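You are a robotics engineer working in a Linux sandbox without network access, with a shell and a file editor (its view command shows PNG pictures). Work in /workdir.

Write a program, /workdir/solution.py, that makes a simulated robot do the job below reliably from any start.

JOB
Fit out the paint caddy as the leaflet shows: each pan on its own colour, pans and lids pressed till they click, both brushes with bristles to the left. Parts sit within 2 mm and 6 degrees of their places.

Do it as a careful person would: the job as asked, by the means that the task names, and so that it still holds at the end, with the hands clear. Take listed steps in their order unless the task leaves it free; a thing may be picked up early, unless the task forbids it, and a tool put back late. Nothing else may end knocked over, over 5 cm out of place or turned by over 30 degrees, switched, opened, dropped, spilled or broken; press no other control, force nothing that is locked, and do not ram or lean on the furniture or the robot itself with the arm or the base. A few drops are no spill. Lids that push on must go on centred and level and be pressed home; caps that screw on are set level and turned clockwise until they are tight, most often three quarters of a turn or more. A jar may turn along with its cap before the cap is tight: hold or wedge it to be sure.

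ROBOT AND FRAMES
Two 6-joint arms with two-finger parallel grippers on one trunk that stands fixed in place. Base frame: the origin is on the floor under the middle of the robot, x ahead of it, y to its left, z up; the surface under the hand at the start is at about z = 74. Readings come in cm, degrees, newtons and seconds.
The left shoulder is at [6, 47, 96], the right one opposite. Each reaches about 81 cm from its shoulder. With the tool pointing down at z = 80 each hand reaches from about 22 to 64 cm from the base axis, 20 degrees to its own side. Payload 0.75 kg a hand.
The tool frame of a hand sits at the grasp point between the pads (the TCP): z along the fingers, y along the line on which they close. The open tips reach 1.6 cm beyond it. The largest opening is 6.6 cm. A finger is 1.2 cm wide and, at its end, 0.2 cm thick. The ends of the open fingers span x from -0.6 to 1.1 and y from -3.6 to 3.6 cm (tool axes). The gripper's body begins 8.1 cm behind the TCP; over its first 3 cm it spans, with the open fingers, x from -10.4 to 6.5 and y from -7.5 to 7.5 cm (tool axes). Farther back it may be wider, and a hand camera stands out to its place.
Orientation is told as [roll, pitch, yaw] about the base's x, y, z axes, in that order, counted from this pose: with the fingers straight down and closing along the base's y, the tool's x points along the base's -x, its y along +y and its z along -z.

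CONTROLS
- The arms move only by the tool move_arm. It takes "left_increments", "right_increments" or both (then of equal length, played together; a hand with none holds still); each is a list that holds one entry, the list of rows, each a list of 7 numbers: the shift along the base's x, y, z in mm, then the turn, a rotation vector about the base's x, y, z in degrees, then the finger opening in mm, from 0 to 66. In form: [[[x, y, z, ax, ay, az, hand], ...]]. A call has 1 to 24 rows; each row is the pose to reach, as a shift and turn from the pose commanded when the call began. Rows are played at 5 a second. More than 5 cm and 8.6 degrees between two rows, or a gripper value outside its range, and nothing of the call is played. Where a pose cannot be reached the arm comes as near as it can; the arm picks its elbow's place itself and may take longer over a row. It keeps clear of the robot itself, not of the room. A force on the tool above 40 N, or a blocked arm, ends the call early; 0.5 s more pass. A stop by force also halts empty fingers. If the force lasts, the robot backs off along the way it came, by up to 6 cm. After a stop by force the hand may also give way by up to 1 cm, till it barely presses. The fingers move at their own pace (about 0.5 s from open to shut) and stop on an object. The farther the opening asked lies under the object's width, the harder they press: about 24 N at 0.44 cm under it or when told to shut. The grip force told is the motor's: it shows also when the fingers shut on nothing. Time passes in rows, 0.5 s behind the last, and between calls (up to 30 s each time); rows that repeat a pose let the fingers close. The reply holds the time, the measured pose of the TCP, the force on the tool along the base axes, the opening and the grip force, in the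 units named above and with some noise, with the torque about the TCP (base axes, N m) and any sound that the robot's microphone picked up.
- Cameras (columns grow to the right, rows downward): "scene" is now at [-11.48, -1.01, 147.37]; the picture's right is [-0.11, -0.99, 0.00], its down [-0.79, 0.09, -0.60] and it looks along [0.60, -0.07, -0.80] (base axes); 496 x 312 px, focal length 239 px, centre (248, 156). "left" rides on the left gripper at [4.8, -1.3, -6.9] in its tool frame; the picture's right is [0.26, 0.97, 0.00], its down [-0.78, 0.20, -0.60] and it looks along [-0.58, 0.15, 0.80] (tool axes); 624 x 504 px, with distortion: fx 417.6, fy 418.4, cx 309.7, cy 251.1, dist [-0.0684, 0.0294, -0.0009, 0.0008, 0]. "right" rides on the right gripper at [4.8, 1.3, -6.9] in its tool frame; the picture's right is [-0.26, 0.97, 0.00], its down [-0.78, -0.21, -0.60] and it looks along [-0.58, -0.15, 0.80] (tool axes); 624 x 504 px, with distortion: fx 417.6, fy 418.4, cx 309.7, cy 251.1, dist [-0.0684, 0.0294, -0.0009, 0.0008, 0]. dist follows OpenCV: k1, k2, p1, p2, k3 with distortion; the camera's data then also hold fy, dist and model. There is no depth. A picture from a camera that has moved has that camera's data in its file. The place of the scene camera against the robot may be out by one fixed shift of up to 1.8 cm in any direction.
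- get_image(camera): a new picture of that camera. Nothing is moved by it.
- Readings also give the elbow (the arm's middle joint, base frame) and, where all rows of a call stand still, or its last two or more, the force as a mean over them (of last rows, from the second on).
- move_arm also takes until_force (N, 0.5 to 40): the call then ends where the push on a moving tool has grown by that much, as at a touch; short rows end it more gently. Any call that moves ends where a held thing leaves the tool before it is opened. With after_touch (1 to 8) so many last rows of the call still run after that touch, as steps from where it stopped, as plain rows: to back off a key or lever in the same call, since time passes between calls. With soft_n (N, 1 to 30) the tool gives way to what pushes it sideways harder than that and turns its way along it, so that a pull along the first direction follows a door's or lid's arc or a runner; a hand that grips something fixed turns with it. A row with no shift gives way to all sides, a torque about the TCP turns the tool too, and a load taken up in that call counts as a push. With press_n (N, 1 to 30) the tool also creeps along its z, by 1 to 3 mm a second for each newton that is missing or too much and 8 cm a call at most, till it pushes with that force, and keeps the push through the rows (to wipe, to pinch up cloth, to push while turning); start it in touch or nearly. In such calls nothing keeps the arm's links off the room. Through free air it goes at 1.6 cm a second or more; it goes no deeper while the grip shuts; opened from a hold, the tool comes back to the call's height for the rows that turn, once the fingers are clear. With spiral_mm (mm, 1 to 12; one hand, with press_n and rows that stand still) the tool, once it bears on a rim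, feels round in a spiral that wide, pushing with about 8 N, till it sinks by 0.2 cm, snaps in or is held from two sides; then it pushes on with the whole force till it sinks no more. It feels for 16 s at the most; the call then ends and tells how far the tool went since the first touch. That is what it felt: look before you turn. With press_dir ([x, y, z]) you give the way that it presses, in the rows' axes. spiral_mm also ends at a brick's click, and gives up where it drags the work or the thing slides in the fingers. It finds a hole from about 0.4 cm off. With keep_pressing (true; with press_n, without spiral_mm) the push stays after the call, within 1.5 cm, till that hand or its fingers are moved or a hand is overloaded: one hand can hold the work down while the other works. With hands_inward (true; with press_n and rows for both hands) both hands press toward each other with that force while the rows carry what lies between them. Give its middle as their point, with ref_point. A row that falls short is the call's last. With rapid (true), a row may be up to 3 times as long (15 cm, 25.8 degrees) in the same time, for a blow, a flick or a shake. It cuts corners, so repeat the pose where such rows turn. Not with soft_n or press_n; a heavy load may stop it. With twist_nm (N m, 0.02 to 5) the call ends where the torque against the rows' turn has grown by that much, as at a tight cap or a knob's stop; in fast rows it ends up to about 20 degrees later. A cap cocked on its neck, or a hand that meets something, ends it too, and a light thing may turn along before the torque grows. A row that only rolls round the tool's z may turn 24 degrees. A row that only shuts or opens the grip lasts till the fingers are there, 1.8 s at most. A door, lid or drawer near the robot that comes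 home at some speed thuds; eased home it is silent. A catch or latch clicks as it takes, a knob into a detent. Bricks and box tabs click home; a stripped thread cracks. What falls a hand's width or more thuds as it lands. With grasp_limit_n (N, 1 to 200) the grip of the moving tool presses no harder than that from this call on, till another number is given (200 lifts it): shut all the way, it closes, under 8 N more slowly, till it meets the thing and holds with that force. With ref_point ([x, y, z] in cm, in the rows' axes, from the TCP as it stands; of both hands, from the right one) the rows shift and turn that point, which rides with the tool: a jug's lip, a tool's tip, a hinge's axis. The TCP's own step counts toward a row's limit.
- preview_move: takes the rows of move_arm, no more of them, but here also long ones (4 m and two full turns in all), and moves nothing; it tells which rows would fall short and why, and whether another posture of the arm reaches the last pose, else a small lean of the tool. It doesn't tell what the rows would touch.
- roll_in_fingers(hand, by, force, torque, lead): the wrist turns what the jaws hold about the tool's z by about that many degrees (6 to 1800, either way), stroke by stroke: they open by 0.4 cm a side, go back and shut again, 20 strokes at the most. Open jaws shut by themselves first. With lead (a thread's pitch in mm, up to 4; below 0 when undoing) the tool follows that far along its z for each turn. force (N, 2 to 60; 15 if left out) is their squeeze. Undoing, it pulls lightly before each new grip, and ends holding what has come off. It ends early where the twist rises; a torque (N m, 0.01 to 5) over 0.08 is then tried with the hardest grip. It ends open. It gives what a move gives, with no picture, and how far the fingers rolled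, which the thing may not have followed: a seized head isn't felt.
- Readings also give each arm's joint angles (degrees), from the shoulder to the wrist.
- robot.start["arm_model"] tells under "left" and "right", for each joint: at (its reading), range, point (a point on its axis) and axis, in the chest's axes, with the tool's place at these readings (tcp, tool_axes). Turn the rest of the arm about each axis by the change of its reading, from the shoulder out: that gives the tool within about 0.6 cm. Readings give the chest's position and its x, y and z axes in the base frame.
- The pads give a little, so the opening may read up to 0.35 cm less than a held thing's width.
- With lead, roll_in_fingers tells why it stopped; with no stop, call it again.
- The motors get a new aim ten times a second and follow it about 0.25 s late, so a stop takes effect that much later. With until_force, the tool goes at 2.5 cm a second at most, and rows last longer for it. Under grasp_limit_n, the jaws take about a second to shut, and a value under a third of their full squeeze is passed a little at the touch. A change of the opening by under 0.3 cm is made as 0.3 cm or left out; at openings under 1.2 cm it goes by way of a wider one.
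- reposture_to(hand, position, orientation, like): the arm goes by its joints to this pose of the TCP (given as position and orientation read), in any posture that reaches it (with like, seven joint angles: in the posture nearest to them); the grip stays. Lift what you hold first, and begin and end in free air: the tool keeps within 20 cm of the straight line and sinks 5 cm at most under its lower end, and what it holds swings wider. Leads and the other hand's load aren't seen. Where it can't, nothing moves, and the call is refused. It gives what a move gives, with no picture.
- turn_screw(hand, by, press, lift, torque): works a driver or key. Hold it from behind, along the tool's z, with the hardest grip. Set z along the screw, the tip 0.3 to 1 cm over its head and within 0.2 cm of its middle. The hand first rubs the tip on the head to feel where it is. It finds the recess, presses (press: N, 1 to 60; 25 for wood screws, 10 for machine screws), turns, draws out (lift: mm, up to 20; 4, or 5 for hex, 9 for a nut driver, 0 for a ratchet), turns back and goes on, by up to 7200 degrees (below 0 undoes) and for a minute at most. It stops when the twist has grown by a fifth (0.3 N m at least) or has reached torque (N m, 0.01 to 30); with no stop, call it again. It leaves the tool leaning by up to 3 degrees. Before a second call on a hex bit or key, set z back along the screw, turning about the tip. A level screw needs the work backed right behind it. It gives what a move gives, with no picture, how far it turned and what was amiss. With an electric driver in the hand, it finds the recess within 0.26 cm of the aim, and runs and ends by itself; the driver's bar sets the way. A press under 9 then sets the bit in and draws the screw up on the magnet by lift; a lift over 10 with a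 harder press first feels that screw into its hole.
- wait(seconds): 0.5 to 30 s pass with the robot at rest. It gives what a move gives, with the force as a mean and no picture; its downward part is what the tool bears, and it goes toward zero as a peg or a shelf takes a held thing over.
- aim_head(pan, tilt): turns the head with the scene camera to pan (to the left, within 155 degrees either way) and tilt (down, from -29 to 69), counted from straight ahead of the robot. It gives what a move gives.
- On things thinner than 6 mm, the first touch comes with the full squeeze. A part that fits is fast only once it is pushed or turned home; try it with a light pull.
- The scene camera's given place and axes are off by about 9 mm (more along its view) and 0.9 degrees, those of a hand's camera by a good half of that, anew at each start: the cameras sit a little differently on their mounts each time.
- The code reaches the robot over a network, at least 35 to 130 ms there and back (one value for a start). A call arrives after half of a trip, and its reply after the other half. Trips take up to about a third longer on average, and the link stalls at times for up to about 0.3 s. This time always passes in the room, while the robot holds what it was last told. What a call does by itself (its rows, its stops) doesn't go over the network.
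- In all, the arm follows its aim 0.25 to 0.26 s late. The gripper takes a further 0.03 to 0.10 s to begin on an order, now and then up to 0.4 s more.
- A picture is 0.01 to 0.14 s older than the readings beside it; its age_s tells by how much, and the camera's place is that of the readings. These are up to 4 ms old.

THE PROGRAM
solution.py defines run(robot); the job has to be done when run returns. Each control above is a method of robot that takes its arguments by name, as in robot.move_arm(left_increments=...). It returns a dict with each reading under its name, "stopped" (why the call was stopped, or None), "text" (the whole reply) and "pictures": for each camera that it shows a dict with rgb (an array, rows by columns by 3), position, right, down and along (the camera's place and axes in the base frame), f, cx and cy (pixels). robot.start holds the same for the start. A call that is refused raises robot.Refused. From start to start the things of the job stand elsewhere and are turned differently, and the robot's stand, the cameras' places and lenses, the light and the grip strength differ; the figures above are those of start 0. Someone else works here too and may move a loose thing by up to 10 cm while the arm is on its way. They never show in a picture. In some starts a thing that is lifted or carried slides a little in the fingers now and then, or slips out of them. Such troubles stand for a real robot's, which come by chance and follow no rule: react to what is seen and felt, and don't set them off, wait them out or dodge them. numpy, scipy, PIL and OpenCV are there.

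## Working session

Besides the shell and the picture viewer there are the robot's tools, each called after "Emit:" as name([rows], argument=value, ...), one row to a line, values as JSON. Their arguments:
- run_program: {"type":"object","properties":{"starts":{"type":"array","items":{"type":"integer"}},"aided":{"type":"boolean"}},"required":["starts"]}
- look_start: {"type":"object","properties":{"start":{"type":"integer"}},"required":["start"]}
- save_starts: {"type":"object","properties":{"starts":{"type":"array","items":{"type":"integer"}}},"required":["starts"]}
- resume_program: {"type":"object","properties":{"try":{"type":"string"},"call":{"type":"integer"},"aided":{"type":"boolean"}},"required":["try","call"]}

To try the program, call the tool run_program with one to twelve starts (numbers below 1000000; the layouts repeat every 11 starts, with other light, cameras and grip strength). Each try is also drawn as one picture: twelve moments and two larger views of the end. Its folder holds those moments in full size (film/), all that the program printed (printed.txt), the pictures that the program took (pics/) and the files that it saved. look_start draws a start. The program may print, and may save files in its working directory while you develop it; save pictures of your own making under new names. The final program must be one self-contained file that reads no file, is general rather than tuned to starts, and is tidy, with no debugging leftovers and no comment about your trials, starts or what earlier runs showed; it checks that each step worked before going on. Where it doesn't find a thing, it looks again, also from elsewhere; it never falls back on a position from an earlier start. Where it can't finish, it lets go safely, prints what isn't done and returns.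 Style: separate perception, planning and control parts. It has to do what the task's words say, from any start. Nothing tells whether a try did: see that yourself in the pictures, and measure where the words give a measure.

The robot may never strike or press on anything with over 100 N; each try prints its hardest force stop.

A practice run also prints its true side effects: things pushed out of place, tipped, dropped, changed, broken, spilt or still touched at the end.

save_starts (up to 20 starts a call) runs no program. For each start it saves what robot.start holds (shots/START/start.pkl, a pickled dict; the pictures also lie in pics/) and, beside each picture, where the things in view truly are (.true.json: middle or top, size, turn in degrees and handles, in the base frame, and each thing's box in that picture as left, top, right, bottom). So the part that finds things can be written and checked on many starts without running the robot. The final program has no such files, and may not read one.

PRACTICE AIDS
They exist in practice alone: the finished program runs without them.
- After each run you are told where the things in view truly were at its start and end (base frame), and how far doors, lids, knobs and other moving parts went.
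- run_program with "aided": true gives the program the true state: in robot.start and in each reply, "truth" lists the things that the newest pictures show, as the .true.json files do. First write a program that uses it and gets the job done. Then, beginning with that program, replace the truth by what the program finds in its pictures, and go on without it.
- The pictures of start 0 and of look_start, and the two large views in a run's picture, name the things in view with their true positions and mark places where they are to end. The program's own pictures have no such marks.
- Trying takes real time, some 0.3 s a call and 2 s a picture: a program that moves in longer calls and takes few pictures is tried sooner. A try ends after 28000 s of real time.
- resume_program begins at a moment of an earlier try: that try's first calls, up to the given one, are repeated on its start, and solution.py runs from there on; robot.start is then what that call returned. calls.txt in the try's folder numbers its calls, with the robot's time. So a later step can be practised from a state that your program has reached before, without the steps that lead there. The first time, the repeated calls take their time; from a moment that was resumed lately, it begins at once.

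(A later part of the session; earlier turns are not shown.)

```bash
cd /workdir && cat src/e_parts.py
```

```text
# ======================================================================================
# Perception: the loose parts
# ======================================================================================

CELL = 0.125
PLAN_Z = TABLE_Z + PAN_HEIGHT
ON_TABLE = [1.0, 1.0, 0.04, 0.02, 0.02, 20]
ON_A_LEVEL = [1.0, 1.0, 0.04, 1, 1, 20]
ANYHOW = [1.0, 1.0, 1.0, 15, 15, 20]
SIGHT_RANGE = 60.0
LEAST_SHARE = {"cup": 0.5, "dish": 0.52, "lid": 0.55, "white": 0.6, "brush": 0.55}                # 0.7 for the rest
LEAST_SHARE_PLACED = {"cup": 0.64, "dish": 0.58, "lid": 0.73, "white": 0.62, "brush": 0.45}    # 0.85 for the rest
LEAST_SHARE_TOPPLED = 0.72


@dataclass(eq=False)
class Part:
    """A loose part: a pan's colour or another kind, its pose, how well it fitted and from how far it was seen.

    A perched one has fallen on the caddy or on another part.
    """
    kind: str
    pose: np.ndarray
    share: float = 1.0
    distance: float = 0.0
    perched: bool = False

    @property
    def place(self):
        return self.pose[:3, 3]

    @property
    def top(self):
        return carry(self.pose, body_of(self.kind)[1] * UP)

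    @property
    def middle(self):
        return carry(self.pose, body_of(self.kind).mean(0))

    @property
    def toppled(self):
        return self.kind != "brush" and tilt_of(self.pose) > 50

    def resembles(self, other):
        return self.kind == other.kind or {self.kind, other.kind} == {"cup", "dish"}

    def hides(self, other, eye):
        """Whether the two show at the same place from the eye."""
        return np.linalg.norm(np.cross(unit(self.middle - eye), other.middle - eye)) < 1.5

    def overlaps(self, other):
        return (np.linalg.norm((self.place - other.place)[:2]) < sum(1.9 if p.kind in ROUND else 1.0 for p in (self, other))
                and (self.perched == other.perched or self.resembles(other)))


class Plan:
    """A part of a picture, redrawn as if seen from straight above, with the strength of its edges in 18 directions."""
    PAD = 28

    def __init__(self, view, low, high):
        self.view, self.low = view, np.asarray(low, float) - self.PAD * CELL
        count = ((np.asarray(high) - low) / CELL).astype(int) + 2 * self.PAD + 1
        points = self.points(np.stack(np.meshgrid(*map(np.arange, count), indexing="ij"), -1))
        pixels = view.project(points)
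        nearest = np.linalg.norm(points - view.eye, axis=2).min()
        blurred = cv2.GaussianBlur(view.rgb, (0, 0), max(0.6, 0.45 * CELL * view.focal[0] / nearest))
        self.tones = np.log(view.sample(blurred, pixels) + DARK_LEVEL)
        self.clear = cv2.erode(view.shows(pixels).astype(np.uint8), np.ones((3, 3))) > 0
        dx, dy = (cv2.Sobel(self.tones, -1, *order) / 4 for order in ((0, 1), (1, 0)))
        xx, xy, yy = ((a * b).sum(2) for a, b in ((dx, dx), (dx, dy), (dy, dy)))
        sizes = [np.sqrt(np.abs(c * c * xx + 2 * c * s * xy + s * s * yy))
                 for c, s, _ in heading(np.arange(18) * 10.0).astype(np.float32)]
        rises = [np.maximum(sizes[k] - 1.5 * sizes[k - 9], 0) * self.clear for k in range(18)]
        self.edges = [rise / (rise + 0.04) for rise in rises]

    def points(self, cells):
        cells = np.asarray(cells, float)
        return np.concatenate([self.low + CELL * cells, np.full(cells.shape[:-1] + (1,), PLAN_Z)], -1)

    def at_height(self, cells, z):
        eye = self.view.eye
        return eye + (self.points(cells) - eye) * (eye[2] - z) / (eye[2] - PLAN_Z)

    def match(self, outline, z):
        """For each cell, how well the edges of a level outline at height z show with its middle there."""
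        scale = (self.view.eye[2] - PLAN_Z) / (self.view.eye[2] - z)
        cells = np.clip((outline.points[:, :2] * scale / CELL).round().astype(int), -self.PAD, self.PAD) + self.PAD
        ways = (np.degrees(np.arctan2(outline.across[:, 1], outline.across[:, 0])) / 10).round().astype(int) % 18
        rows, columns = np.array(self.clear.shape) - 2 * self.PAD
        score = np.zeros((rows, columns), np.float32)
        for (i, j), way in zip(cells, ways):
            score += self.edges[way][i:i + rows, j:j + columns]
        return np.pad(score / len(cells), self.PAD)

    def slide(self, part):
        """Shifts a toppled part to where its edges show best. Gives how well they show, and the part there."""
        eye = self.view.eye
        edges = toppled_edges(part.kind, carry(inverse(part.pose), eye)).moved(part.pose)
        points, ahead, middle = (eye + (p - eye) * (eye[2] - PLAN_Z) / (eye[2] - p[..., 2:])
                                 for p in (edges.points, edges.points + 0.01 * edges.along, part.middle))
        score = self.match(Edges(points - middle, edges.along, np.cross(UP, ahead - points), edges.step), PLAN_Z)
        cell = np.unravel_index(score.argmax(), score.shape)
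        return score[cell], Part(part.kind, shifted(part.pose, self.at_height(cell, part.middle[2]) - part.middle))


def peaks_of(score, least, apart):
    size = 2 * int(apart / CELL) + 1
    cells = np.argwhere((score >= cv2.dilate(score, np.ones((size, size)))) & (score > least))
    return cells[np.argsort(-score[tuple(cells.T)])]


def tone_at(view, points):
    """The middling tone at those of the points that show, or None if few do."""
    pixels = view.project(points)
    pixels = pixels[view.shows(pixels)]
    if len(pixels) < 0.5 * len(points):
        return None
    return np.median(np.log(view.sample(view.smooth, pixels) + DARK_LEVEL), axis=0)


def colour_miss(view, seen, name):
    """How far a tone lies from what a colour looks like in shade, in light or with a sheen on it."""
    colour = np.array(PALETTE[name], float)
    shaded = colour * SHADOW ** np.linspace(0, 1.5, 7)[:, None]
    shiny = (colour ** 2.2 + np.linspace(0, 0.48, 7)[:, None] ** 2.2 * np.array(PALETTE["white"]) ** 2.2) ** (1 / 2.2)
    miss = seen - np.log(view.shown(np.r_[shaded, shiny]) + DARK_LEVEL)
    return np.min(np.linalg.norm(chroma(miss), axis=1) + 0.5 * np.maximum(np.abs(miss.mean(1)) - 0.08, 0))


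def paint_colour(view, pan):
    """The colour of the paint in a pan at this pose, if it shows plainly."""
    seen = tone_at(view, carry(pan, grid((0, 0), PAINT * 0.7, PAN_HEIGHT, (4, 6))))
    if seen is None:
        return None
    miss, colour = min((colour_miss(view, seen, colour), colour) for colour in COLOURS)
    return colour if miss < 0.28 else None


def table_share(view, points):
    """The share of the points, among those that show, that look like the table top in light or shade."""
    pixels = view.project(points)
    pixels = pixels[view.shows(pixels)]
    if len(pixels) < 5:
        return 0.0
    red, green, blue = np.log(view.sample(view.smooth, pixels) + DARK_LEVEL).T - tone("table")[:, None]
    warmth = red - blue
    return np.mean((warmth > -0.04) & (warmth < 0.1 - 0.5 * np.minimum(green, -0.1))
                   & (np.abs(green - 0.6 * red - 0.4 * blue) < 0.06))


def pan_guesses(plan, base=TABLE_Z, least=0.52):
    top = rectangle_edges((0, 0), (PAN + PAINT) / 2, 0, "rim", None, 0.3, 0.25)
    scores = np.array([plan.match(top.moved(flat_pose(0, 0, 0, yaw)), base + PAN_HEIGHT) for yaw in range(0, 180, 10)])
    for i, j in peaks_of(scores.max(0), least, 0.7):
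        guess = flat_pose(*plan.at_height((i, j), base + PAN_HEIGHT)[:2], base, 10 * scores[:, i, j].argmax())
        colour = paint_colour(plan.view, guess)
        if colour and (colour != "white" or scores[:, i, j].max() > 1.3 * least):
            yield colour, guess


def round_guesses(plan, base=TABLE_Z, least=0.48):
    for kind, (radius, height, bore) in ROUND.items():
        rim = joined([circle_edges((0, 0), r, 0, kind, None, 36) for r in (radius, bore) if r])
        for cell in peaks_of(plan.match(rim, base + height), least, 0.6):
            guess = flat_pose(*plan.at_height(cell, base + height)[:2], base, 0)
            seen = tone_at(plan.view, carry(guess, grid((0, 0), (1.1, 1.1), height, (5, 5))))
            if seen is not None and (likeness(seen, tone("lid")) > 0.1 if kind == "lid" else np.linalg.norm(chroma(seen)) < 0.25):
                yield kind, guess


def redness(tones):
    red, green, blue = np.moveaxis(tones, -1, 0)
    return red - green - np.maximum(green - blue, 0)


def brush_guesses(plan, base=TABLE_Z + RACK_RISE, least=0.4):
    _, labels, boxes, _ = cv2.connectedComponentsWithStats(((redness(plan.tones) > least) & plan.clear).astype(np.uint8))
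    for label in np.flatnonzero(boxes[1:, 4] * CELL ** 2 > 3) + 1:
        points = plan.at_height(np.argwhere(labels == label), base + RACK_Z - RACK_RISE - TABLE_Z)
        middle = points.mean(0)
        axis, side, _ = np.linalg.svd(points - middle, full_matrices=False)[2]
        if not 4 < np.ptp(points @ axis) < 12 or np.std(points @ side) > 0.55:
            continue
        for way in (axis, -axis):
            place = middle + way * (((points - middle) @ way).max() - FERRULE[0])
            guess = flat_pose(*place, np.degrees(np.arctan2(way[1], way[0])))
            steel, hair = (tone_at(plan.view, carry(guess, grid((x, 0), (0.4, 0.15), 0.1, (5, 3)))) for x in (4.4, 6.2))
            if steel is not None and hair is not None and hair[0] - hair[2] > max(0.35, steel[0] - steel[2] + 0.25):
                yield "brush", guess


def fit_part(view, kind, guess):
    """The part at about this pose, if its edges show there and the table shows round it."""
    place = guess[:3, 3]
    ring = place + np.concatenate([heading(np.arange(24) * 15.0) * r for r in ((8, 9) if kind == "brush" else (3.3, 4.0))])
    if table_share(view, ring + UP) < 0.5:
        return None
    distance = np.linalg.norm(view.eye - place)
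    reach = int(np.clip((240 if kind == "brush" else 85) / distance, 3, 14))
    onward = unit((place - view.eye) * (1, 1, 0))
    fit = best_fit(view, part_shape(kind), [shifted(guess, onward * d) for d in (0, 0.2, -0.2, 0.4)], ON_TABLE,
                   (reach, (reach + 2) // 2, 3, 2))
    level = flat_pose(*fit.pose[:2, 3], place[2], yaw_of(fit.pose))
    return Part(kind, level, fit.share, distance) if fit.share > LEAST_SHARE.get(kind, 0.7) else None


def fit_brush(view, kind, guess):
    """The brush at about this pose on its rack or, if only the table shows beside it and it fits better so, on the table."""
    racked = fit_part(view, kind, guess)
    sides = [tone_at(view, carry(guess, grid((-1, y), (3, 0.25), 0, (12, 3)))) for y in (-1.5, 1.5)]
    if any(side is not None and side[0] - side[2] > 0.42 for side in sides):
        return racked
    sight = carry(guess, (FERRULE[0], 0, 0)) - view.eye
    lying = fit_part(view, kind, shifted(guess, sight * RACK_RISE / -sight[2]))
    return lying if lying and (not racked or lying.share > racked.share + 0.05) else racked


def find_parts(view, caddy, around=None, within=SIGHT_RANGE):
    """The parts that the view shows standing on the table or lying on the rack, near the point given or anywhere."""
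    points = table_points(*WORK_AREA, 1.5)
    near = np.linalg.norm((points - (view.eye if around is None else around))[:, :2], axis=1) < within
    points = points[near & in_sight(view, points)]
    if not len(points):
        return []
    plan = Plan(view, points[:, :2].min(0) - 1, points[:, :2].max(0) + 1)
    found = [(fit_brush if kind == "brush" else fit_part)(view, kind, guess)
             for kind, guess in (*pan_guesses(plan), *round_guesses(plan), *brush_guesses(plan))
             if off_caddy(caddy, guess[:3, 3]) > 0 and in_sight(view, guess[None, :3, 3])[0]]
    parts = []
    for part in sorted(filter(None, found), key=lambda part: -part.share):
        if not any(part.overlaps(other) for other in parts):
            parts.append(part)
    return parts


def find_perched(view, kind, around, caddy, others):
    """The part of this kind, none of the others, that fits best near a point, however high it rests and if it leans; or None."""
    plan = Plan(view, around[:2] - 12, around[:2] + 12)
    guesser = brush_guesses if kind == "brush" else round_guesses if kind in ROUND else pan_guesses
    top = body_of(kind)[1] * UP
    leans = [np.eye(4)] + [pose(top, turn(20 * axis)) @ pose(-top) for axis in heading(np.arange(6) * 60.0)]

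    def possible(part):
        ground = TABLE_Z if off_caddy(caddy, part.place) > 0 else CADDY_Z - RECESS
        return (ground - 0.5 < part.place[2] < TABLE_Z + 4.5 and tilt_of(part.pose) < 45
                and not any(part.resembles(other) and np.linalg.norm(part.top - other.top) < 1.5 for other in others))

    found = []
    for base in TABLE_Z + np.arange(5):
        for guess in (guess for name, guess in guesser(plan, base, 0.4) if name == kind and possible(Part(kind, guess))):
            fit = best_fit(view, part_shape(kind, None), [guess @ lean for lean in leans], ANYHOW, (10, 7, 5, 3, 2))
            found.append(Part(kind, fit.pose, fit.share, np.linalg.norm(view.eye - guess[:3, 3]), True))
    found = [part for part in found if part.share > LEAST_SHARE_PLACED.get(kind, 0.85) and possible(part)]
    return max(found, key=lambda part: part.share, default=None)


def toppled_guesses(view, kind, around, caddy):
    """Ways in which a part might lie near a point, on its side or upside down, on the table or the caddy; the best first."""
    rolls = [((0, -90, 0), 360), ((0, 180, 0), 1)] if kind in ROUND else [((0, -90, 0), 360), ((90, 0, 0), 360), ((0, 180, 0), 180)]
    rests = [resting(kind, turn([0, 0, yaw]) @ turn(roll)) for roll, span in rolls for yaw in range(0, span, 15)]
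    spots, rated = table_points(around[:2] - 10, around[:2] + 10, 5), []
    for spot in spots[view.unmasked().shows(view.project(spots))]:
        plan = Plan(view, spot[:2] - 2.6, spot[:2] + 2.6)
        levels = {TABLE_Z if off else CADDY_Z for off in off_caddy(caddy, spot + 3 * heading(np.arange(4) * 90.0))}
        rated += [plan.slide(Part(kind, shifted(rest, (*spot[:2], level)))) for level, rest in product(levels, rests)]
    return [part for _, part in sorted(rated, key=lambda item: -item[0])]


def find_toppled(view, kind, around, caddy, others):
    """The part of this kind, none of the others, that fits best near a point, if it fits best as a toppled one; or None."""
    def fitted(starts, reaches):
        fits = [fit_edges(view, partial(toppled_edges, kind), start, ON_A_LEVEL, reaches) for start in starts]
        return max(fits, key=lambda fit: fit.count * (fit.share - 0.5), default=Fit(np.eye(4)))

    guesses = (part.pose for part in toppled_guesses(view, kind, around, caddy) if not any(part.hides(other, view.eye) for other in others))
    rough, middle = fitted(islice(guesses, 30), (8, 6, 4, 3, 2)).pose, body_of(kind).mean(0)
    ways = [rough, rough @ pose(middle, turn([180, 0, 0])) @ pose(-middle)]
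    fit = fitted([shifted(way, shift) for way in ways for shift in (0, *0.15 * heading(np.arange(6) * 60.0))], (6, 4, 3, 2))
    part = Part(kind, fit.pose, fit.share, np.linalg.norm(view.eye - fit.pose[:3, 3]), True)
    find_toppled.last = part, fit.count
    return part if part.toppled and fit.share > LEAST_SHARE_TOPPLED and fit.count > 55 else None


def settled(view, caddy, part):
    """The perched part as one on the table, if it lies off the caddy and fits about as well so."""
    rest = TABLE_Z - body_of(part.kind)[0, 2]
    low = part.place[2] < rest + 0.5
    if off_caddy(caddy, part.place) == 0 or (part.kind == "brush" and not low):
        return part
    sight = part.place - view.eye
    lying = fit_part(view, part.kind, flat_pose(*(part.place + sight * (rest - part.place[2]) / sight[2]), yaw_of(part.pose)))
    return lying if lying and lying.share > part.share - (0.15 if low else 0.08) else part


def fit_held(view, kind, held, buried):
    """The pose, in the tool's frame, of the part that the fingers hold about there."""
    own = view.unmasked().seen_from(inverse(view.tool) @ view.pose)
    middle = body_of(kind).mean(0)
    starts = [held] + [shifted(held, (x, 0, z)) for x, z in ((0.2, 0), (-0.2, 0), (0, 0.25), (0, -0.25), (0.45, 0), (-0.45, 0))]
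    starts += [shifted(held, (0, 0, z)) for z in (0.5, 0.75, 1.0, 1.3)]
    starts += [held @ pose(middle, turn([0, angle, 0])) @ pose(-middle) for angle in (10, -10, 20, -20, 35, -35, 50, -50)]
    return best_fit(own, part_shape(kind, None, buried, True), starts, [0.4, 0.3, 0.3, 1, 8, 1], (12, 8, 5, 3, 2), held, 0.85)


def brush_shift(view, brush):
    """How far along its axis a brush lies from this pose, told by where its red handle ends; None if that does not show."""
    xs = np.arange(-2.4, 2.4, 0.02)
    toward = unit(carry(inverse(brush), view.eye) * [0, 1, 1])
    angles = np.radians(np.linspace(-55, 55, 11))[:, None]
    out = np.cos(angles) * toward + np.sin(angles) * np.cross(toward, (1, 0, 0))
    pixels = view.project(carry(brush, np.outer(FERRULE[0] + xs, (1, 0, 0)) + HANDLE[1][-1] * out[:, None]))
    red = np.median(redness(np.log(view.sample(view.smooth, pixels) + DARK_LEVEL)), axis=0)
    drops = np.convolve(red, np.r_[-np.linspace(0, 1, 20), np.linspace(1, 0, 20)] / 10, "valid")
    inside = view.unmasked().shows(pixels).all(0)[20:-19]
    best = np.argmax(drops * inside)
    return xs[best + 19] + 0.01 if drops[best] * inside[best] > 0.28 else None


def fit_placed(view, caddy, place):
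    """The pose, from its place on, of the part that lies about there, or None."""
    own = view.seen_from(inverse(caddy @ place.pose) @ view.pose)
    if place.kind == "brush":
        shift = brush_shift(own, np.eye(4))
        if shift is None:
            return None
        starts, prior = [pose((shift, 0, 0))], [0.003, 0.2, 0.01, 0.01, 0.05, 2]
    else:
        starts = [np.eye(4)] + [pose((*way[:2], z)) for z in (0, 0.4) for way in 0.3 * heading(np.arange(4) * 90.0)]
        prior = [0.4, 0.4, 0.3, 3, 3, 3]
    fit = best_fit(own, part_shape(place.kind, None, place.buried), starts, prior, (10, 7, 5, 3, 2), starts[0], 0.88)
    return fit.pose if fit.share > LEAST_SHARE_PLACED.get(place.kind, 0.85) and -0.4 < fit.pose[2, 3] < 1.2 else None


def off_caddy(caddy, points):
    """How far the points lie outside the board's outline."""
    return np.linalg.norm(np.maximum(np.abs(carry(inverse(caddy), points)[..., :2]) - BOARD, 0), axis=-1)


def in_sight(view, points):
    """Which points lie in the picture, near and steeply enough to tell what stands there."""
    sight = view.eye - points
    distance = np.linalg.norm(sight, axis=1)
    return (distance < SIGHT_RANGE) & (sight[:, 2] > 0.55 * distance) & view.shows(view.project(points))
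```

```bash
cd /workdir && cat src/j_job.py
```

```text
# ======================================================================================
# The job
# ======================================================================================

SIDES = {"left": ((20, 0), (77, 63)), "right": ((20, -61), (77, 2))}
KINDS = {place.kind for place in PLACES}
HEAD_AIMS = ((0, 55), (-10, 48), (10, 48), (0, 42))
HEAD_CAMERA_ERROR = 8.0     # the most by which the head's camera misplaces things on the table
TIME_LIMIT = 2400.0         # s


class Job:
    def __init__(self, robot):
        self.robot, self.world = robot, World()
        self.rng = np.random.default_rng(0)
        self.hands = {side: Hand(Arm(robot, side), self.world) for side in SIDES}
        self.sample_views = {}
        self.head_aims = cycle(HEAD_AIMS)
        self.busy = None
        self.last_left = {}                         # where a part of each kind was last lost or put back
        self.begun, self.clicked = set(), set()     # places that may hold a part; places whose part has clicked

    @property
    def arms(self):
        return [hand.arm for hand in self.hands.values()]

    def use(self, side):
        """Gives one hand to work with, once the other is out of its way."""
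        if max(arm.reply["t"] for arm in self.arms) > self.robot.start["t"] + TIME_LIMIT:
            raise OutOfTime
        if self.busy not in (None, side):
            self.park(self.busy)
        self.busy = side
        return self.hands[side]

    def park(self, side):
        hand = self.hands[side]
        hand.travel(parking_pose(hand.arm), WIDE_OPEN)

    def free_hand(self):
        """Puts back what the working hand still holds, and notes where it has put or lost it."""
        hand = self.hands[self.busy]
        try:
            if hand.holds():
                part = hand.set_down(hand.grip.tool)
                self.last_left[part.kind] = part.place
        finally:
            if hand.kind:
                self.last_left[hand.kind] = carry(hand.arm.pose, hand.held[:3, 3])
                hand.let_go(WIDE_OPEN)

    def persist(self, step, tries, after_trouble=()):
        """Repeats a step till it tells that it is done. Tells whether it did."""
        for _ in range(tries):
            try:
                if step():
                    return True
            except Hopeless as trouble:
                print("Giving up:", trouble)
                break
            except Trouble as trouble:
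                print("Trying again:", trouble)
                for remedy in (self.free_hand, *after_trouble):
                    with suppress(Trouble):
                        remedy()
        return False

    def head_view(self):
        """A picture from the head's camera, aimed another way each time."""
        pan, tilt = next(self.head_aims)
        self.robot.aim_head(pan=pan, tilt=tilt)
        picture = self.robot.get_image(camera="scene")["pictures"]["scene"]
        return View(picture, table_colour(picture["rgb"]))

    def overview(self):
        """Finds the caddy and the leaflet roughly."""
        for side in SIDES:
            self.busy = side
            self.hands[side].arm.move(parking_pose(self.hands[side].arm))
        for _ in HEAD_AIMS:
            view = self.head_view()
            self.world.caddy, self.world.leaflet = search_caddy(view), find_leaflet(view)
            if self.world.leaflet is not None:
                break

    def gather_sights(self, side, count, sights):
        """Shows the caddy to a hand's camera from about this many postures, and calibrates by all sights so far."""
        hand, world, wanted = self.use(side), self.world, len(sights) + count
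        for _ in range(4):
            for tool in calibration_poses(hand.arm, world, wanted - len(sights), self.rng):
                hand.travel(tool)
                view = hand.arm.look()
                fit = find_caddy(view, world.caddy)
                if fit:
                    sights.append(Sight(hand.arm, view, fit))
                    calibration = calibrate(sights)
                    world.caddy = calibration.last
            if len(sights) >= wanted - count // 4:
                hand.arm.finger_margin, self.sample_views[side] = 6, view
                return calibration
        raise Trouble("the caddy does not show")

    def orient(self):
        """Finds the caddy, and works out where the hands truly are from how they see it."""
        self.overview()
        world, sights = self.world, []
        rough = world.caddy
        for side, count in (("left", 6), ("right", 7), ("left", 2)):
            calibration = self.gather_sights(side, count, sights)
        error = gap(rough, calibration.first)[:3]
        if world.leaflet is not None and np.linalg.norm(error) < HEAD_CAMERA_ERROR:
            world.leaflet = shifted(world.leaflet, error)
        return True

    def survey(self, side, points):
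        hand = self.use(side)
        for tool in survey_poses(hand.arm, self.world, self.sample_views[side], points, self.rng):
            hand.travel(tool, WIDE_OPEN)
            self.world.note(find_parts(hand.arm.look(), self.world.caddy))

    def look_at(self, point, distance):
        """A hand's picture of a point, or None if no arm can show it."""
        hand = self.use(self.busy if abs(point[1]) < 8 else "left" if point[1] > 0 else "right")
        tool = inspection_pose(hand.arm, self.world, point, distance, self.rng)
        if tool is not None:
            hand.travel(tool, WIDE_OPEN)
            return hand.arm.look()

    def inspect(self, point, distance):
        """Looks at a point of the table and round it. Gives the parts that show."""
        view = self.look_at(point, distance)
        found = find_parts(view, self.world.caddy, point, 20) if view else []
        self.world.note(found)
        return found

    def seek_fallen(self, kind, point):
        """Looks from several sides for a part that fell near this point, on the table or on what stands there."""
        world = self.world
        for spread in (0, 2, 3, 5, 7, 9):
            target = np.r_[point[:2], CADDY_Z] + spread * heading(self.rng.uniform(0, 360))
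            view = self.look_at(target, 22 + spread)
            part = view and find_perched(view, kind, target, world.caddy, world.known())
            if part:
                part = settled(view, world.caddy, part)
                world.note([part])
                return part

    def surplus(self, kind):
        """How many more loose parts of a kind are known than there are open places for."""
        return (sum(part.kind == kind for part in self.world.parts)
                - sum(place.kind == kind for place in PLACES if place not in self.world.filled))

    def recheck_surplus(self):
        for part in sorted(self.world.parts, key=lambda part: part.share):
            if part in self.world.parts and self.surplus(part.kind) > 0:
                self.world.forget(part)
                self.inspect(part.place, 24)

    def take_stock(self, kinds=KINDS):
        """Looks over the table till all parts of these kinds are known."""
        for attempt in range(4):
            for kind, point in self.last_left.items():
                if kind in kinds and self.surplus(kind) < 0:
                    self.seek_fallen(kind, point)
            self.recheck_surplus()
            lacking = {place.side for place in PLACES if place.kind in kinds and self.surplus(place.kind) < 0}
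            for side in sorted(SIDES if lacking and attempt > 1 else lacking, key=lambda side: side != self.busy):
                self.survey(side, table_points(*SIDES[side]))
        return True

    def close_look(self, hand, part):
        """The part as the hovering hand sees it now, or None if it is not there."""
        world, view = self.world, hand.arm.look()
        world.forget(part)
        if part.perched:
            return find_perched(view, part.kind, part.place, world.caddy, world.known()) or self.seek_fallen(part.kind, part.place)
        found = find_parts(view, world.caddy, part.place, 12)
        world.note(found)
        if not any(other.overlaps(part) for other in found):
            found = self.inspect(part.place, 22)
        return next((other for other in found if other.kind == part.kind and other in world.parts
                     and np.linalg.norm(other.place - part.place) < 1.5), None)

    def pick(self, side, part, final):
        """Takes the part, unless a close look tells that it is elsewhere or cannot be taken so. Gives the part as it lay."""
        hand = self.use(side)
        hand.travel(best_grip([hand.arm], part, self.world, final).backed(HOVER), WIDE_OPEN)
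        part = self.close_look(hand, part)
        grip = part and best_grip([hand.arm], part, self.world, final)
        if not grip:
            raise Trouble("a part is not where it was")
        self.use(side).take(grip, part.kind)
        self.world.forget(part)
        return part

    def move_aside(self, part, way):
        """Moves a part to where it is off the caddy's way and easier to take. Tells whether a hand could."""
        final = self.hands[next(place.side for place in PLACES if place.kind == part.kind)].arm
        grips = filter(None, [best_grip([arm], part, self.world, False) for arm in self.arms])
        for grip in sorted(grips, key=lambda grip: (grip.cost > LAST_RESORT, grip.arm is not final)):
            if free_spot(grip, part, final, self.world, way) is not None:
                hand = self.hands[grip.arm.side]
                part = self.pick(grip.arm.side, part, False)
                spot = free_spot(hand.grip, part, final, self.world, way)
                self.world.note([hand.set_down(hand.grip.tool if spot is None else spot)])
                return True
        return False

    def step_caddy(self):
        """Clears a part off the caddy's way, or draws the caddy along it. Tells whether it is home."""
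        world, shoulder = self.world, self.hands[self.busy].arm.chain.shoulder
        if is_home(world.caddy):
            return True
        blocking = sorted(parts_in_way(world), key=lambda part: np.linalg.norm(part.place - shoulder))
        if any(self.move_aside(part, caddy_way(world.caddy)) for part in blocking):
            return False
        drag = best_drag(self.arms, world)
        if drag is None:
            raise Trouble("the caddy is out of reach")
        arm, pinch = drag
        hand = self.use(arm.side)
        hand.travel(world.caddy @ pinch.tool @ pose((0, 0, -HOVER)), WIDE_OPEN)
        hand.sight()
        hand.drag(pinch)
        hand.sight()

    def refind_caddy(self):
        """Looks for the caddy where it should be and, if it is not there, where the head's camera shows it."""
        world = self.world
        for _ in range(3):
            view = self.look_at(carry(world.caddy, (-5, 0, 0)), 28)
            fit = view and find_caddy(view, world.caddy, world.filled)
            if fit:
                world.caddy = levelled(fit.pose)
                return
            self.park(self.busy)
            world.caddy = search_caddy(self.head_view())

    def bring_caddy_home(self):
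        self.persist(self.step_caddy, 30, (self.refind_caddy, self.take_stock))

    def keep_caddy_home(self):
        self.refind_caddy()
        if not is_home(self.world.caddy, 2.0):
            self.bring_caddy_home()

    def loose(self, kind, arm):
        """The loose parts of this kind: perched ones first, then by how near to the arm they lie."""
        for _ in range(2):
            if self.surplus(kind) < 0:
                self.take_stock([kind])
        parts = [part for part in self.world.parts if part.kind == kind]
        if not parts:
            raise Hopeless(f"no {kind} shows anywhere")
        return sorted(parts, key=lambda part: (not part.perched, np.linalg.norm(part.place - arm.chain.shoulder)))

    def make_room(self, part):
        """For a part that cannot be taken: moves a neighbour off or, failing that, has the part looked for anew.

        If it stands by the leaflet, the hand may come nearer to that from now on.
        """
        world = self.world
        if part.perched or not any(self.move_aside(other, [world.caddy]) for other in blockers(self.arms, part, world)):
            world.forget(part)
            self.last_left[part.kind] = part.place
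            if world.off_fixtures(part.place) < 8:
                world.leaflet_margin = 0.0

    def fetch(self, place):
        """Takes a part for this place with the grip that puts it in, moving it first if it cannot be taken so."""
        arm = self.hands[place.side].arm
        for _ in range(6):
            parts = self.loose(place.kind, arm)
            for part in parts:
                if best_grip([arm], part, self.world, True):
                    return self.pick(place.side, part, True)
                if self.move_aside(part, [self.world.caddy]):
                    break
            else:
                self.make_room(parts[0])
        raise Hopeless(f"no {place.kind} can be taken where it lies")

    def fill(self, place):
        """Brings a part to its place, or mends the seat of the one that lies there. Tells whether it is home."""
        hand = self.use(place.side)
        seen = hand.find_in(place) if place in self.begun else None
        if place.clicks and place not in self.clicked:
            if sits(place, seen, 1.5) and hand.tamp(place):
                self.clicked.add(place)
                return True
        elif sits(place, seen):
            return True
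        if seen is None:
            self.fetch(place)
        else:
            hand.take(seated_grip(hand.arm, place.kind, self.world.caddy @ place.pose @ seen), place.kind)
        self.begun.add(place)
        if hand.put_in(place):
            self.clicked.add(place)
            return True

    def complete(self, place):
        if self.persist(lambda: self.fill(place), 10, (self.keep_caddy_home,)):
            self.world.filled.append(place)

    def review(self, place):
        """Looks once more at a part that no click holds on the caddy, and seats it anew if it has shifted."""
        if not sits(place, self.use(place.side).find_in(place), 2.0):
            self.world.filled.remove(place)
            self.complete(place)
        return True

    def work(self):
        if not self.persist(self.orient, 3):
            return
        self.persist(self.take_stock, 3)
        self.bring_caddy_home()
        for place in PLACES:
            if place.base is None or place.base in self.world.filled:
                self.complete(place)
        for place in list(self.world.filled):
            if place.kind in ("dish", "lid", "brush"):
                self.persist(lambda: self.review(place), 2)

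    def leave(self):
        """Takes the hands clear and tells what is left to do."""
        self.persist(lambda: self.park(self.busy) or True, 3)
        left = [place.kind for place in PLACES if place not in self.world.filled]
        print("Not done: " + ", ".join(left) if left else "The caddy is fitted out.")


def run(robot):
    job = Job(robot)
    with suppress(OutOfTime):
        job.work()
    job.leave()
```

```bash
cd /workdir && cat src/h_plan.py
```

```text
# ======================================================================================
# Planning: grips, free spots and the caddy's way
# ======================================================================================

TIP = np.array([0.3, 0.0, 1.6])         # the middle between the fingertips
TIP_HEIGHT = {"cup": 1.3, "lid": 0.3}   # above a part's underside
USUAL_TIP_HEIGHT = 0.9
HEADROOM = 2.2                          # between what the hand carries and the highest thing
HOVER = 8.0
APPROACH = (0, 1.5, 4, HOVER)
LEANS = (0, 8, 15, 21, 26, 30, 34, 38, 41, 44)
SKEWS = (0, -8, 8, -15, 15, -21, 21)    # between the fingers and a pan's sides
FAR_LEANS = ((44, 0.7), (47, 0), (47, 0.7), (50, 0), (50, 0.7))     # lean, and how far the tips stay short of the middle
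FAR_SKEWS = (-29, 29, -37, 37, -45, 45)
SETTING_LEANS = {1: 32, -1: 44}         # the most lean in setting a rolled part down, for a hand that faces its underside or its top
LEAST_ROLL = 70                         # from there on a part that is let go drops onto its next face
LAST_RESORT = 100.0                     # the cost of a grip or pinch that is used only where no other will do
HOME = (33.7, 2.2, -90.0)               # where the left arm reaches all slots, and the right one the wells and clips
SHORT_DRAG = 9                          # steps of the caddy's way
CADDY_FRICTION = 9.0                    # N
FRICTION_RADIUS = 12.0
PLATFORM = np.array([(-30.0, -70.0, 60.0), (17.0, 70.0, 84.0)])


def box_distance(points, frame, box):
    local = carry(inverse(frame), points)
    return np.linalg.norm(np.maximum(np.maximum(box[0] - local, local - box[1]), 0), axis=-1)


def part_distance(points, part):
    if part.kind == "brush":
        return box_distance(points, part.pose, np.array([(-7.5, -2.6, -2.0), (7.5, 2.6, 0.6)]))
    if part.kind not in ROUND or part.toppled:
        return box_distance(points, part.pose, body_of(part.kind))
    radius, height, _ = ROUND[part.kind]
    local = points - part.place
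    return np.hypot(np.maximum(np.hypot(local[..., 0], local[..., 1]) - radius, 0), np.maximum(local[..., 2] - height, 0))


class World:
    """What the pictures have shown: the caddy, the leaflet, the loose parts and the places that are filled."""

    def __init__(self):
        self.caddy = self.leaflet = None
        self.leaflet_margin = 1.0
        self.parts, self.filled = [], []

    def note(self, found):
        for part in found:
            old = [other for other in self.parts if other.overlaps(part)]
            nearer = [other for other in old if other.distance < 0.7 * part.distance and np.linalg.norm(other.place - part.place) < 1]
            if part.perched or not (nearer or any(other.perched for other in old)):
                self.parts = [other for other in self.parts if other not in old] + [part]

    def forget(self, part):
        self.parts = [other for other in self.parts if other is not part]

    def known(self):
        """The loose parts and those that are in their places."""
        return self.parts + [Part(place.kind, self.caddy @ place.pose) for place in self.filled]

    def off_fixtures(self, points):
        """How far the points lie from the robot's platform and from the leaflet."""
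        distance = box_distance(points, np.eye(4), PLATFORM)
        if self.leaflet is not None:
            width, height, lean = LEAFLET
            sheet = np.array([(0, -width / 2, 0), (height, width / 2, height)])
            leant = self.leaflet @ pose(rotation=turn([0, lean, 0]))
            distance = np.minimum(distance, box_distance(points, leant, sheet) - self.leaflet_margin)
        return distance

    def off_things(self, points, but=()):
        """How far the points lie from all that stands on the table, the caddy left out."""
        middle = points.mean(0)
        span = np.linalg.norm(points - middle, axis=1).max() + 15
        near = [part for part in self.parts if part not in but and np.linalg.norm(part.place - middle) < span]
        return np.min([self.off_fixtures(points)] + [part_distance(points, part) for part in near], axis=0)

    def clearance(self, points, but=()):
        board = np.array([(*-BOARD, -BOARD_THICK), (*BOARD, 0)])
        clips = [CLIP_BOX + (x + along, y, 0) for x, y in CLIPS for along in (-3, 3)]
        boxes = [board] + clips + [place.box for place in self.filled]
        return min(self.off_things(points, but).min(), *(box_distance(points, self.caddy, box).min() for box in boxes))

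    def skyline(self):
        return max([TABLE_Z + ROUND["cup"][1]] + [CADDY_Z + place.box[1, 2] for place in self.filled])


@dataclass
class Grip:
    """A way to take a part: the tool's pose, the part's pose in the tool's frame and its width between the fingers.

    For a toppled part, rest is the pose over a spot of the table in which it is set down again.
    """
    arm: Arm
    tool: np.ndarray
    held: np.ndarray
    width: float
    cost: float = 0.0
    skew: float = 0.0
    margin: float = 1.6
    rest: np.ndarray = None

    @property
    def opening(self):
        return min(self.width + self.margin, WIDE_OPEN)

    def backed(self, distance):
        return self.tool @ pose((0, 0, -distance))


def leaning(frame, tip, pitch, roll=0.0):
    """The tool with its tips at this point of a frame, facing along its x and leaning forward and to the left."""
    return frame @ pose(tip, turn([roll, 0, 0]) @ turn([0, -pitch, 0]) @ TOOL_DOWN) @ pose(-TIP)


def stretch(arm, tool):
    """How far the wrist lies from the shoulder."""
    return np.linalg.norm(tool[:3, 3] - WRIST_TO_TOOL * tool[:3, 2] - arm.chain.shoulder)


def strain(arm, tool):
    """A cost for a pose that stretches the arm, twists its wrist or turns the hand far from how it is."""
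    yaw = yaw_of(tool[:3, :3] @ TOOL_DOWN)
    return (max(stretch(arm, tool) - 55, 0) ** 2 / 8 + (wrapped(yaw - bearing_from(arm, tool[:3, 3])) / 100) ** 4
            + abs(wrapped(yaw - yaw_of(arm.pose[:3, :3] @ TOOL_DOWN))) / 400)


def standing_grips(arm, part, final):
    """Grips on a part that stands upright. A final one suits putting it in; the rest only moving it."""
    if part.kind in ROUND:
        ways = [(bearing_from(arm, part.place) + swing, 0, 2 * ROUND[part.kind][0]) for swing in range(-150, 151, 15)]
    else:
        ways = [(yaw_of(part.pose) + 90 * quarter + skew, skew, 2 * PAN[1 - quarter % 2])
                for quarter in range(0, 4, 1 + final) for skew in ((0,) if final else SKEWS + FAR_SKEWS)]
    leans = [(0, 0)] if final else [*product((*LEANS, -10, -20), [0]), *FAR_LEANS]
    for yaw, skew, width in ways:
        frame = part.pose @ flat_pose(0, 0, 0, yaw - yaw_of(part.pose))
        turned = flat_pose(0, 0, 0, 0 if part.kind in ROUND or width > 3 else 90)
        for pitch, short in leans:
            if short and skew in FAR_SKEWS:
                continue
            sine = np.sin(np.radians(pitch))
            height = max(TIP_HEIGHT.get(part.kind, USUAL_TIP_HEIGHT if final else 0.7), 0.25 + 0.55 * abs(sine))
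            tool = leaning(frame, (0.3 * sine - short, 0, height), pitch)
            cost = (pitch / 20) ** 2 + abs(skew) / 8 + 3 * short + LAST_RESORT * (skew in FAR_SKEWS or (pitch, short) in FAR_LEANS)
            margin = 1.6 + max(abs(skew) - SKEWS[-1], 0) / 15 * (width < 3)
            yield Grip(arm, tool, inverse(tool) @ frame @ turned, width, cost, abs(skew), margin)


def toppled_grips(arm, part):
    """Grips across a toppled part. Those that lean far toward its underside roll it about a quarter turn toward upright.

    The others only serve to lay it down where it can be taken so.
    """
    half, down = np.ptp(body_of(part.kind), axis=0) / 2, -part.pose[:3, 2]
    if down[2] < 0.7:
        yaws = [np.degrees(np.arctan2(down[1], down[0]))]
    else:
        yaws = yaw_of(part.pose) + np.arange(0, 360, 30 if part.kind in ROUND else 180)
    for yaw, (facing, spare), lean in product(yaws, SETTING_LEANS.items(), (*LEANS, -15, -30)):
        tool = leaning(flat_pose(*part.middle, yaw + 90 - 90 * facing), (0, 0, 0), facing * lean) @ pose((0, 0, half.min() - 0.65))
        held = inverse(tool) @ part.pose
        roll = min(lean + spare, 90) if lean + spare >= LEAST_ROLL else 0
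        width = 2 * half[np.abs(held[1, :2]).argmax()]
        cost = (lean / 20) ** 2 + (90 - roll) / 4 + 10 * (facing < 0 and not roll)
        yield Grip(arm, tool, held, width, cost, rest=resting(part.kind, turn([0, roll, 0]) @ turn([0, 0, -yaw]) @ part.pose[:3, :3]))


def brush_grips(arm, part):
    slope = np.degrees(np.arcsin(part.pose[2, 0]))
    frame = flat_pose(*part.place, yaw_of(part.pose)) @ pose(rotation=turn([0, -slope, 0]))
    deepest = min(0.45, part.place[2] - TABLE_Z - 0.28)
    for pitch, roll, side, less in product(LEANS[1:-3], LEANS, (1, -1), (0, 0.15, 0.3)[:3 if part.perched else 1]):
        tool = leaning(frame, (-0.2, 0, 0), pitch, side * roll) @ pose((0, 0, deepest - less))
        held = inverse(tool) @ frame @ pose(rotation=turn([side * roll, 0, 0]))
        yield Grip(arm, tool, held, 1.1, (pitch / 20) ** 2 + (roll / 22) ** 2 + 25 * less, margin=1.6 - roll / 80)


def seated_grip(arm, kind, lying):
    """The plain grip on a part that lies at this pose in or on its place."""
    frame = flat_pose(*lying[:3, 3], yaw_of(lying))
    if kind == "brush":
        tool = leaning(frame, (-0.2, 0, 0), LEANS[1]) @ pose((0, 0, 0.45))
    else:
        tool = leaning(frame, (0, 0, TIP_HEIGHT.get(kind, USUAL_TIP_HEIGHT)), 0)
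    return Grip(arm, tool, inverse(tool) @ frame, 2 * body_of(kind)[1, 1], margin=1.2)


def best_grip(arms, part, world, final):
    """The easiest grip for which an arm has reach and room, or None."""
    if part.kind == "brush":
        grips = [grip for arm in arms for grip in brush_grips(arm, part)]
    elif part.toppled:
        grips = [] if final else [grip for arm in arms for grip in toppled_grips(arm, part)]
    else:
        grips = [grip for arm in arms for grip in standing_grips(arm, part, final)]
    but = [other for other in world.parts if other is part or other.kind == part.kind == "brush"]
    rated = [(grip.cost + strain(grip.arm, grip.tool), k) for k, grip in enumerate(grips) if stretch(grip.arm, grip.tool) < 59.6]
    best = (np.inf, None)
    for cost, k in sorted(rated):
        if cost >= best[0]:
            break
        grip = grips[k]
        points = hand_points(grip.opening)
        if carry(grip.tool, points)[:, 2].min() < TABLE_Z + 0.05:
            continue
        room = min(world.clearance(carry(grip.backed(back), points), but) for back in APPROACH)
        room = min(room, carry(grip.tool, points[points[:, 2] < -3])[:, 2].min() - TABLE_Z - 0.5)
        cost += 3 * max(1.2 - room, 0) ** 2
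        angles = grip.arm.chain.posture(grip.tool) if room > 0.2 else None
        if angles is not None and grip.arm.reaches(grip.backed(HOVER)):
            best = min(best, (cost + max(angles[SHOULDER] - 66, 0) ** 2 / 4, grip), key=lambda item: item[0])
    return best[1]


def blockers(arms, part, world):
    """The loose parts that stand in the way of the grip that this one could be taken with if it stood alone."""
    alone = copy.copy(world)
    alone.parts = [other for other in world.parts if other is part or other.kind == "brush"]
    grip = best_grip(arms, part, alone, False)
    if grip is None:
        return []
    points = np.concatenate([carry(grip.backed(back), hand_points(grip.opening)) for back in APPROACH])
    return [other for other in world.parts if other not in alone.parts and part_distance(points, other).min() < 0.5]


def lifted(arm, tool, rise):
    """The pose raised by this much, and drawn in toward the shoulder where the arm would not reach it."""
    inward = unit(arm.chain.shoulder - tool[:3, 3]) * (1, 1, 0)
    options = [shifted(tool, rise * UP + step * inward) for step in (0, 0.5, 1, 2)]
    return next((option for option in options if arm.reaches(option)), tool)


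def route(arm, world, goal, points):
    """Stops on the way to a goal that keep these points of the hand and its load over the things and off the fixtures."""
    def lacking(tool):
        return max(world.skyline() + HEADROOM - carry(tool, points)[:, 2].min(), 0)

    ends = [arm.pose, goal]
    first, last = (lifted(arm, end, lacking(end)) for end in ends)
    dip = max(lacking(arm.chain.forward(angles)) for angles in arm.path_to(last, arm.angles_for(first), 4.2))
    first, last = (lifted(arm, end, dip) for end in (first, last))
    before = [first] * int(first[2, 3] > ends[0][2, 3] + 0.3)
    after = [last] * int(last[2, 3] > goal[2, 3] + 0.3) + [goal]
    needed = min(2.0, *(world.off_fixtures(carry(end, points)).min() - 0.2 for end in ends))
    path = arm.path_through(before + after)
    middle = arm.chain.forward(path[len(path) // 2])
    detours = [shifted(middle, shift) for shift in ((-7, 0, 2), (7, 0, 5), (-14, 0, 5), (12, 0, 10))]
    options = []
    for stops in [before + after] + [before + [detour] + after for detour in detours if arm.reaches(detour)]:
        room = min(world.off_fixtures(carry(arm.chain.forward(angles), points)).min() for angles in arm.path_through(stops))
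        if room >= needed:
            return stops
        options.append((room, stops))
    return max(options, key=lambda option: option[0])[1]


def caddy_way(caddy):
    """Poses, a small step apart, that draw the caddy in to where it has room, turn it, and draw it home."""
    start = np.r_[caddy[:2, 3], yaw_of(caddy)]
    end = np.r_[HOME[:2], start[2] + wrapped(HOME[2] - start[2])]
    spread = np.abs(heading(np.linspace(start[2], end[2], 30))[:, :2]) @ BOARD
    pivot = (max(HOME[0], PLATFORM[1, 0] + 2.0 + spread.max()), HOME[1])
    stops = [start, np.r_[pivot, start[2]], np.r_[pivot, end[2]], end]
    steps = [step for a, b in zip(stops, stops[1:])
             for step in np.linspace(a, b, int(np.linalg.norm((b - a) / (1, 1, 3.5))) + 2)[1:]]
    return [flat_pose(x, y, CADDY_Z, yaw) for x, y, yaw in steps]


def is_home(caddy, slack=1.0):
    return np.linalg.norm(caddy[:2, 3] - HOME[:2]) < 1.2 * slack and abs(wrapped(yaw_of(caddy) - HOME[2])) < 4 * slack


def off_way(way, points):
    return np.min([off_caddy(step, points) for step in way], axis=0)


def parts_in_way(world):
    """The loose parts that the caddy would sweep up, or that would lie hard against it at home."""
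    way = caddy_way(world.caddy)
    return [part for part in world.parts if part.perched or part.kind != "brush"
            and (off_way(way, part.place) < min(3.6, off_caddy(world.caddy, part.place) - 0.3) or off_caddy(way[-1], part.place) < 4.2)]


def free_spot(grip, part, final_arm, world, way):
    """The tool's pose for setting a gripped part down where it has room and the final arm reaches it well, or better; or None."""
    points = table_points((27, -57), (63, 59), 1.5)
    reach, own_reach = (np.linalg.norm((points - arm.chain.shoulder)[:, :2], axis=1) for arm in (final_arm, grip.arm))
    farthest = np.clip(np.linalg.norm((part.place - final_arm.chain.shoulder)[:2]) - 6, 58, 69)
    room = np.minimum(world.off_things(points, [part]), off_way(way, points) - 1)
    cost = np.linalg.norm(points - part.place, axis=1) / 15 + np.maximum(5.5 - room, 0) + np.maximum(reach - 52, 0) / 3
    free = np.flatnonzero((room > 3.8) & (reach > 31) & (reach < farthest) & (own_reach < 73))
    hand, height = hand_points(grip.opening), RACK_Z if part.kind == "brush" else TABLE_Z
    taken = grip.rest @ inverse(grip.held) if part.toppled else inverse(part.pose) @ grip.tool
    for k, swing in product(free[np.argsort(cost[free])], (0, -30, 30)):
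        yaw = bearing_from(grip.arm, points[k]) + swing - yaw_of(taken[:3, :3] @ TOOL_DOWN)
        tool = flat_pose(*points[k, :2], height, yaw) @ taken
        if (stretch(grip.arm, tool) < 59 and world.clearance(carry(tool, hand), [part]) > 1
                and all(grip.arm.reaches(shifted(tool, rise * UP)) for rise in (-0.4, 5))):
            return tool
    return None


@dataclass
class Pinch:
    """The tool's pose, in the caddy's frame, with the fingertips in two recesses, and the width of what lies between them.

    Only a firm one can turn the caddy; the others serve to draw it a little nearer.
    """
    tool: np.ndarray
    width: float
    firm: bool
    cost: float

    @property
    def opening(self):
        return self.width + 1.9


def pinches(filled):
    """The ways to pinch the caddy. Firm are those in two slots that have a third between them."""
    for pair in combinations([place for place in PLACES if place.buried > 0 and place not in filled], 2):
        ends = np.array([place.pose[:2, 3] for place in pair])
        apart = np.abs(ends[1] - ends[0])
        axis, slots = apart.argmax(), pair[0].kind in SLOTS
        width = apart[axis] - 2 * (SLOT[axis] if slots else WELL_RADIUS)
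        if apart.min() > 0.01 or not 1.5 < width < 4:
            continue
        firm = slots and axis == 0
        for yaw, pitch in product((0, 180) if axis else (90, -90), (0, 10, 20, 30)):
            depth = RECESS - 0.5 * np.sin(np.radians(pitch))
            tool = leaning(flat_pose(*ends.mean(0), 0, yaw), (0, 0, -depth), pitch)
            if all(box_distance(hand_points(width + 1.9), inverse(tool), place.box).min() > 0.2 for place in filled):
                yield Pinch(tool, width, firm, pitch / 10 + np.linalg.norm(ends.mean(0)) / 2 + LAST_RESORT * (not firm))


def drag_path(arm, world, tool, way):
    """The arm's joint angles for as much of the way as it can follow with the tool at this pose in the caddy's frame."""
    path, hand = [], hand_points(6.0)
    for step in way:
        angles = arm.chain.posture(step @ tool) if stretch(arm, step @ tool) < 59.2 else None
        if angles is None or (path and np.abs(angles - path[-1]).max() > 30) or world.off_things(carry(step @ tool, hand)).min() < 0.5:
            break
        path.append(angles)
    return path


def best_drag(arms, world):
    """The arm and the pinch that take the caddy farthest along its way in one go."""
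    whole, rated = [world.caddy] + caddy_way(world.caddy), []
    for arm, pinch in product(arms, pinches(world.filled)):
        way = whole if pinch.firm else whole[:SHORT_DRAG]
        steps = next((k for k, step in enumerate(way) if stretch(arm, step @ pinch.tool) > 59.2), len(way))
        rated.append((pinch.cost - steps, steps, arm, pinch))
    best = (np.inf, None)
    for bound, most, arm, pinch in sorted(rated, key=lambda item: item[0]):
        if bound >= best[0]:
            break
        path = drag_path(arm, world, pinch.tool, whole[:most])
        if len(path) > 2 and arm.reaches(world.caddy @ pinch.tool @ pose((0, 0, -HOVER))):
            cost = bound + most - len(path) + max(abs(path[-1][ROLL]) - 120, 0) / 15
            best = min(best, (cost, (arm, pinch)), key=lambda item: item[0])
    return best[1]


def drag_loads(way, count):
    """The force and torque that friction on the table asks for at each step of the way."""
    steps = np.array([gap(a, b) for a, b in zip(way, way[1:count])])
    slides = unit(np.c_[steps[:, :2], np.radians(steps[:, 5]) * FRICTION_RADIUS]) * CADDY_FRICTION
    loads = np.zeros((count, 6))
    loads[1:, [0, 1, 5]] = slides * (1, 1, FRICTION_RADIUS / 100)
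    return loads
```

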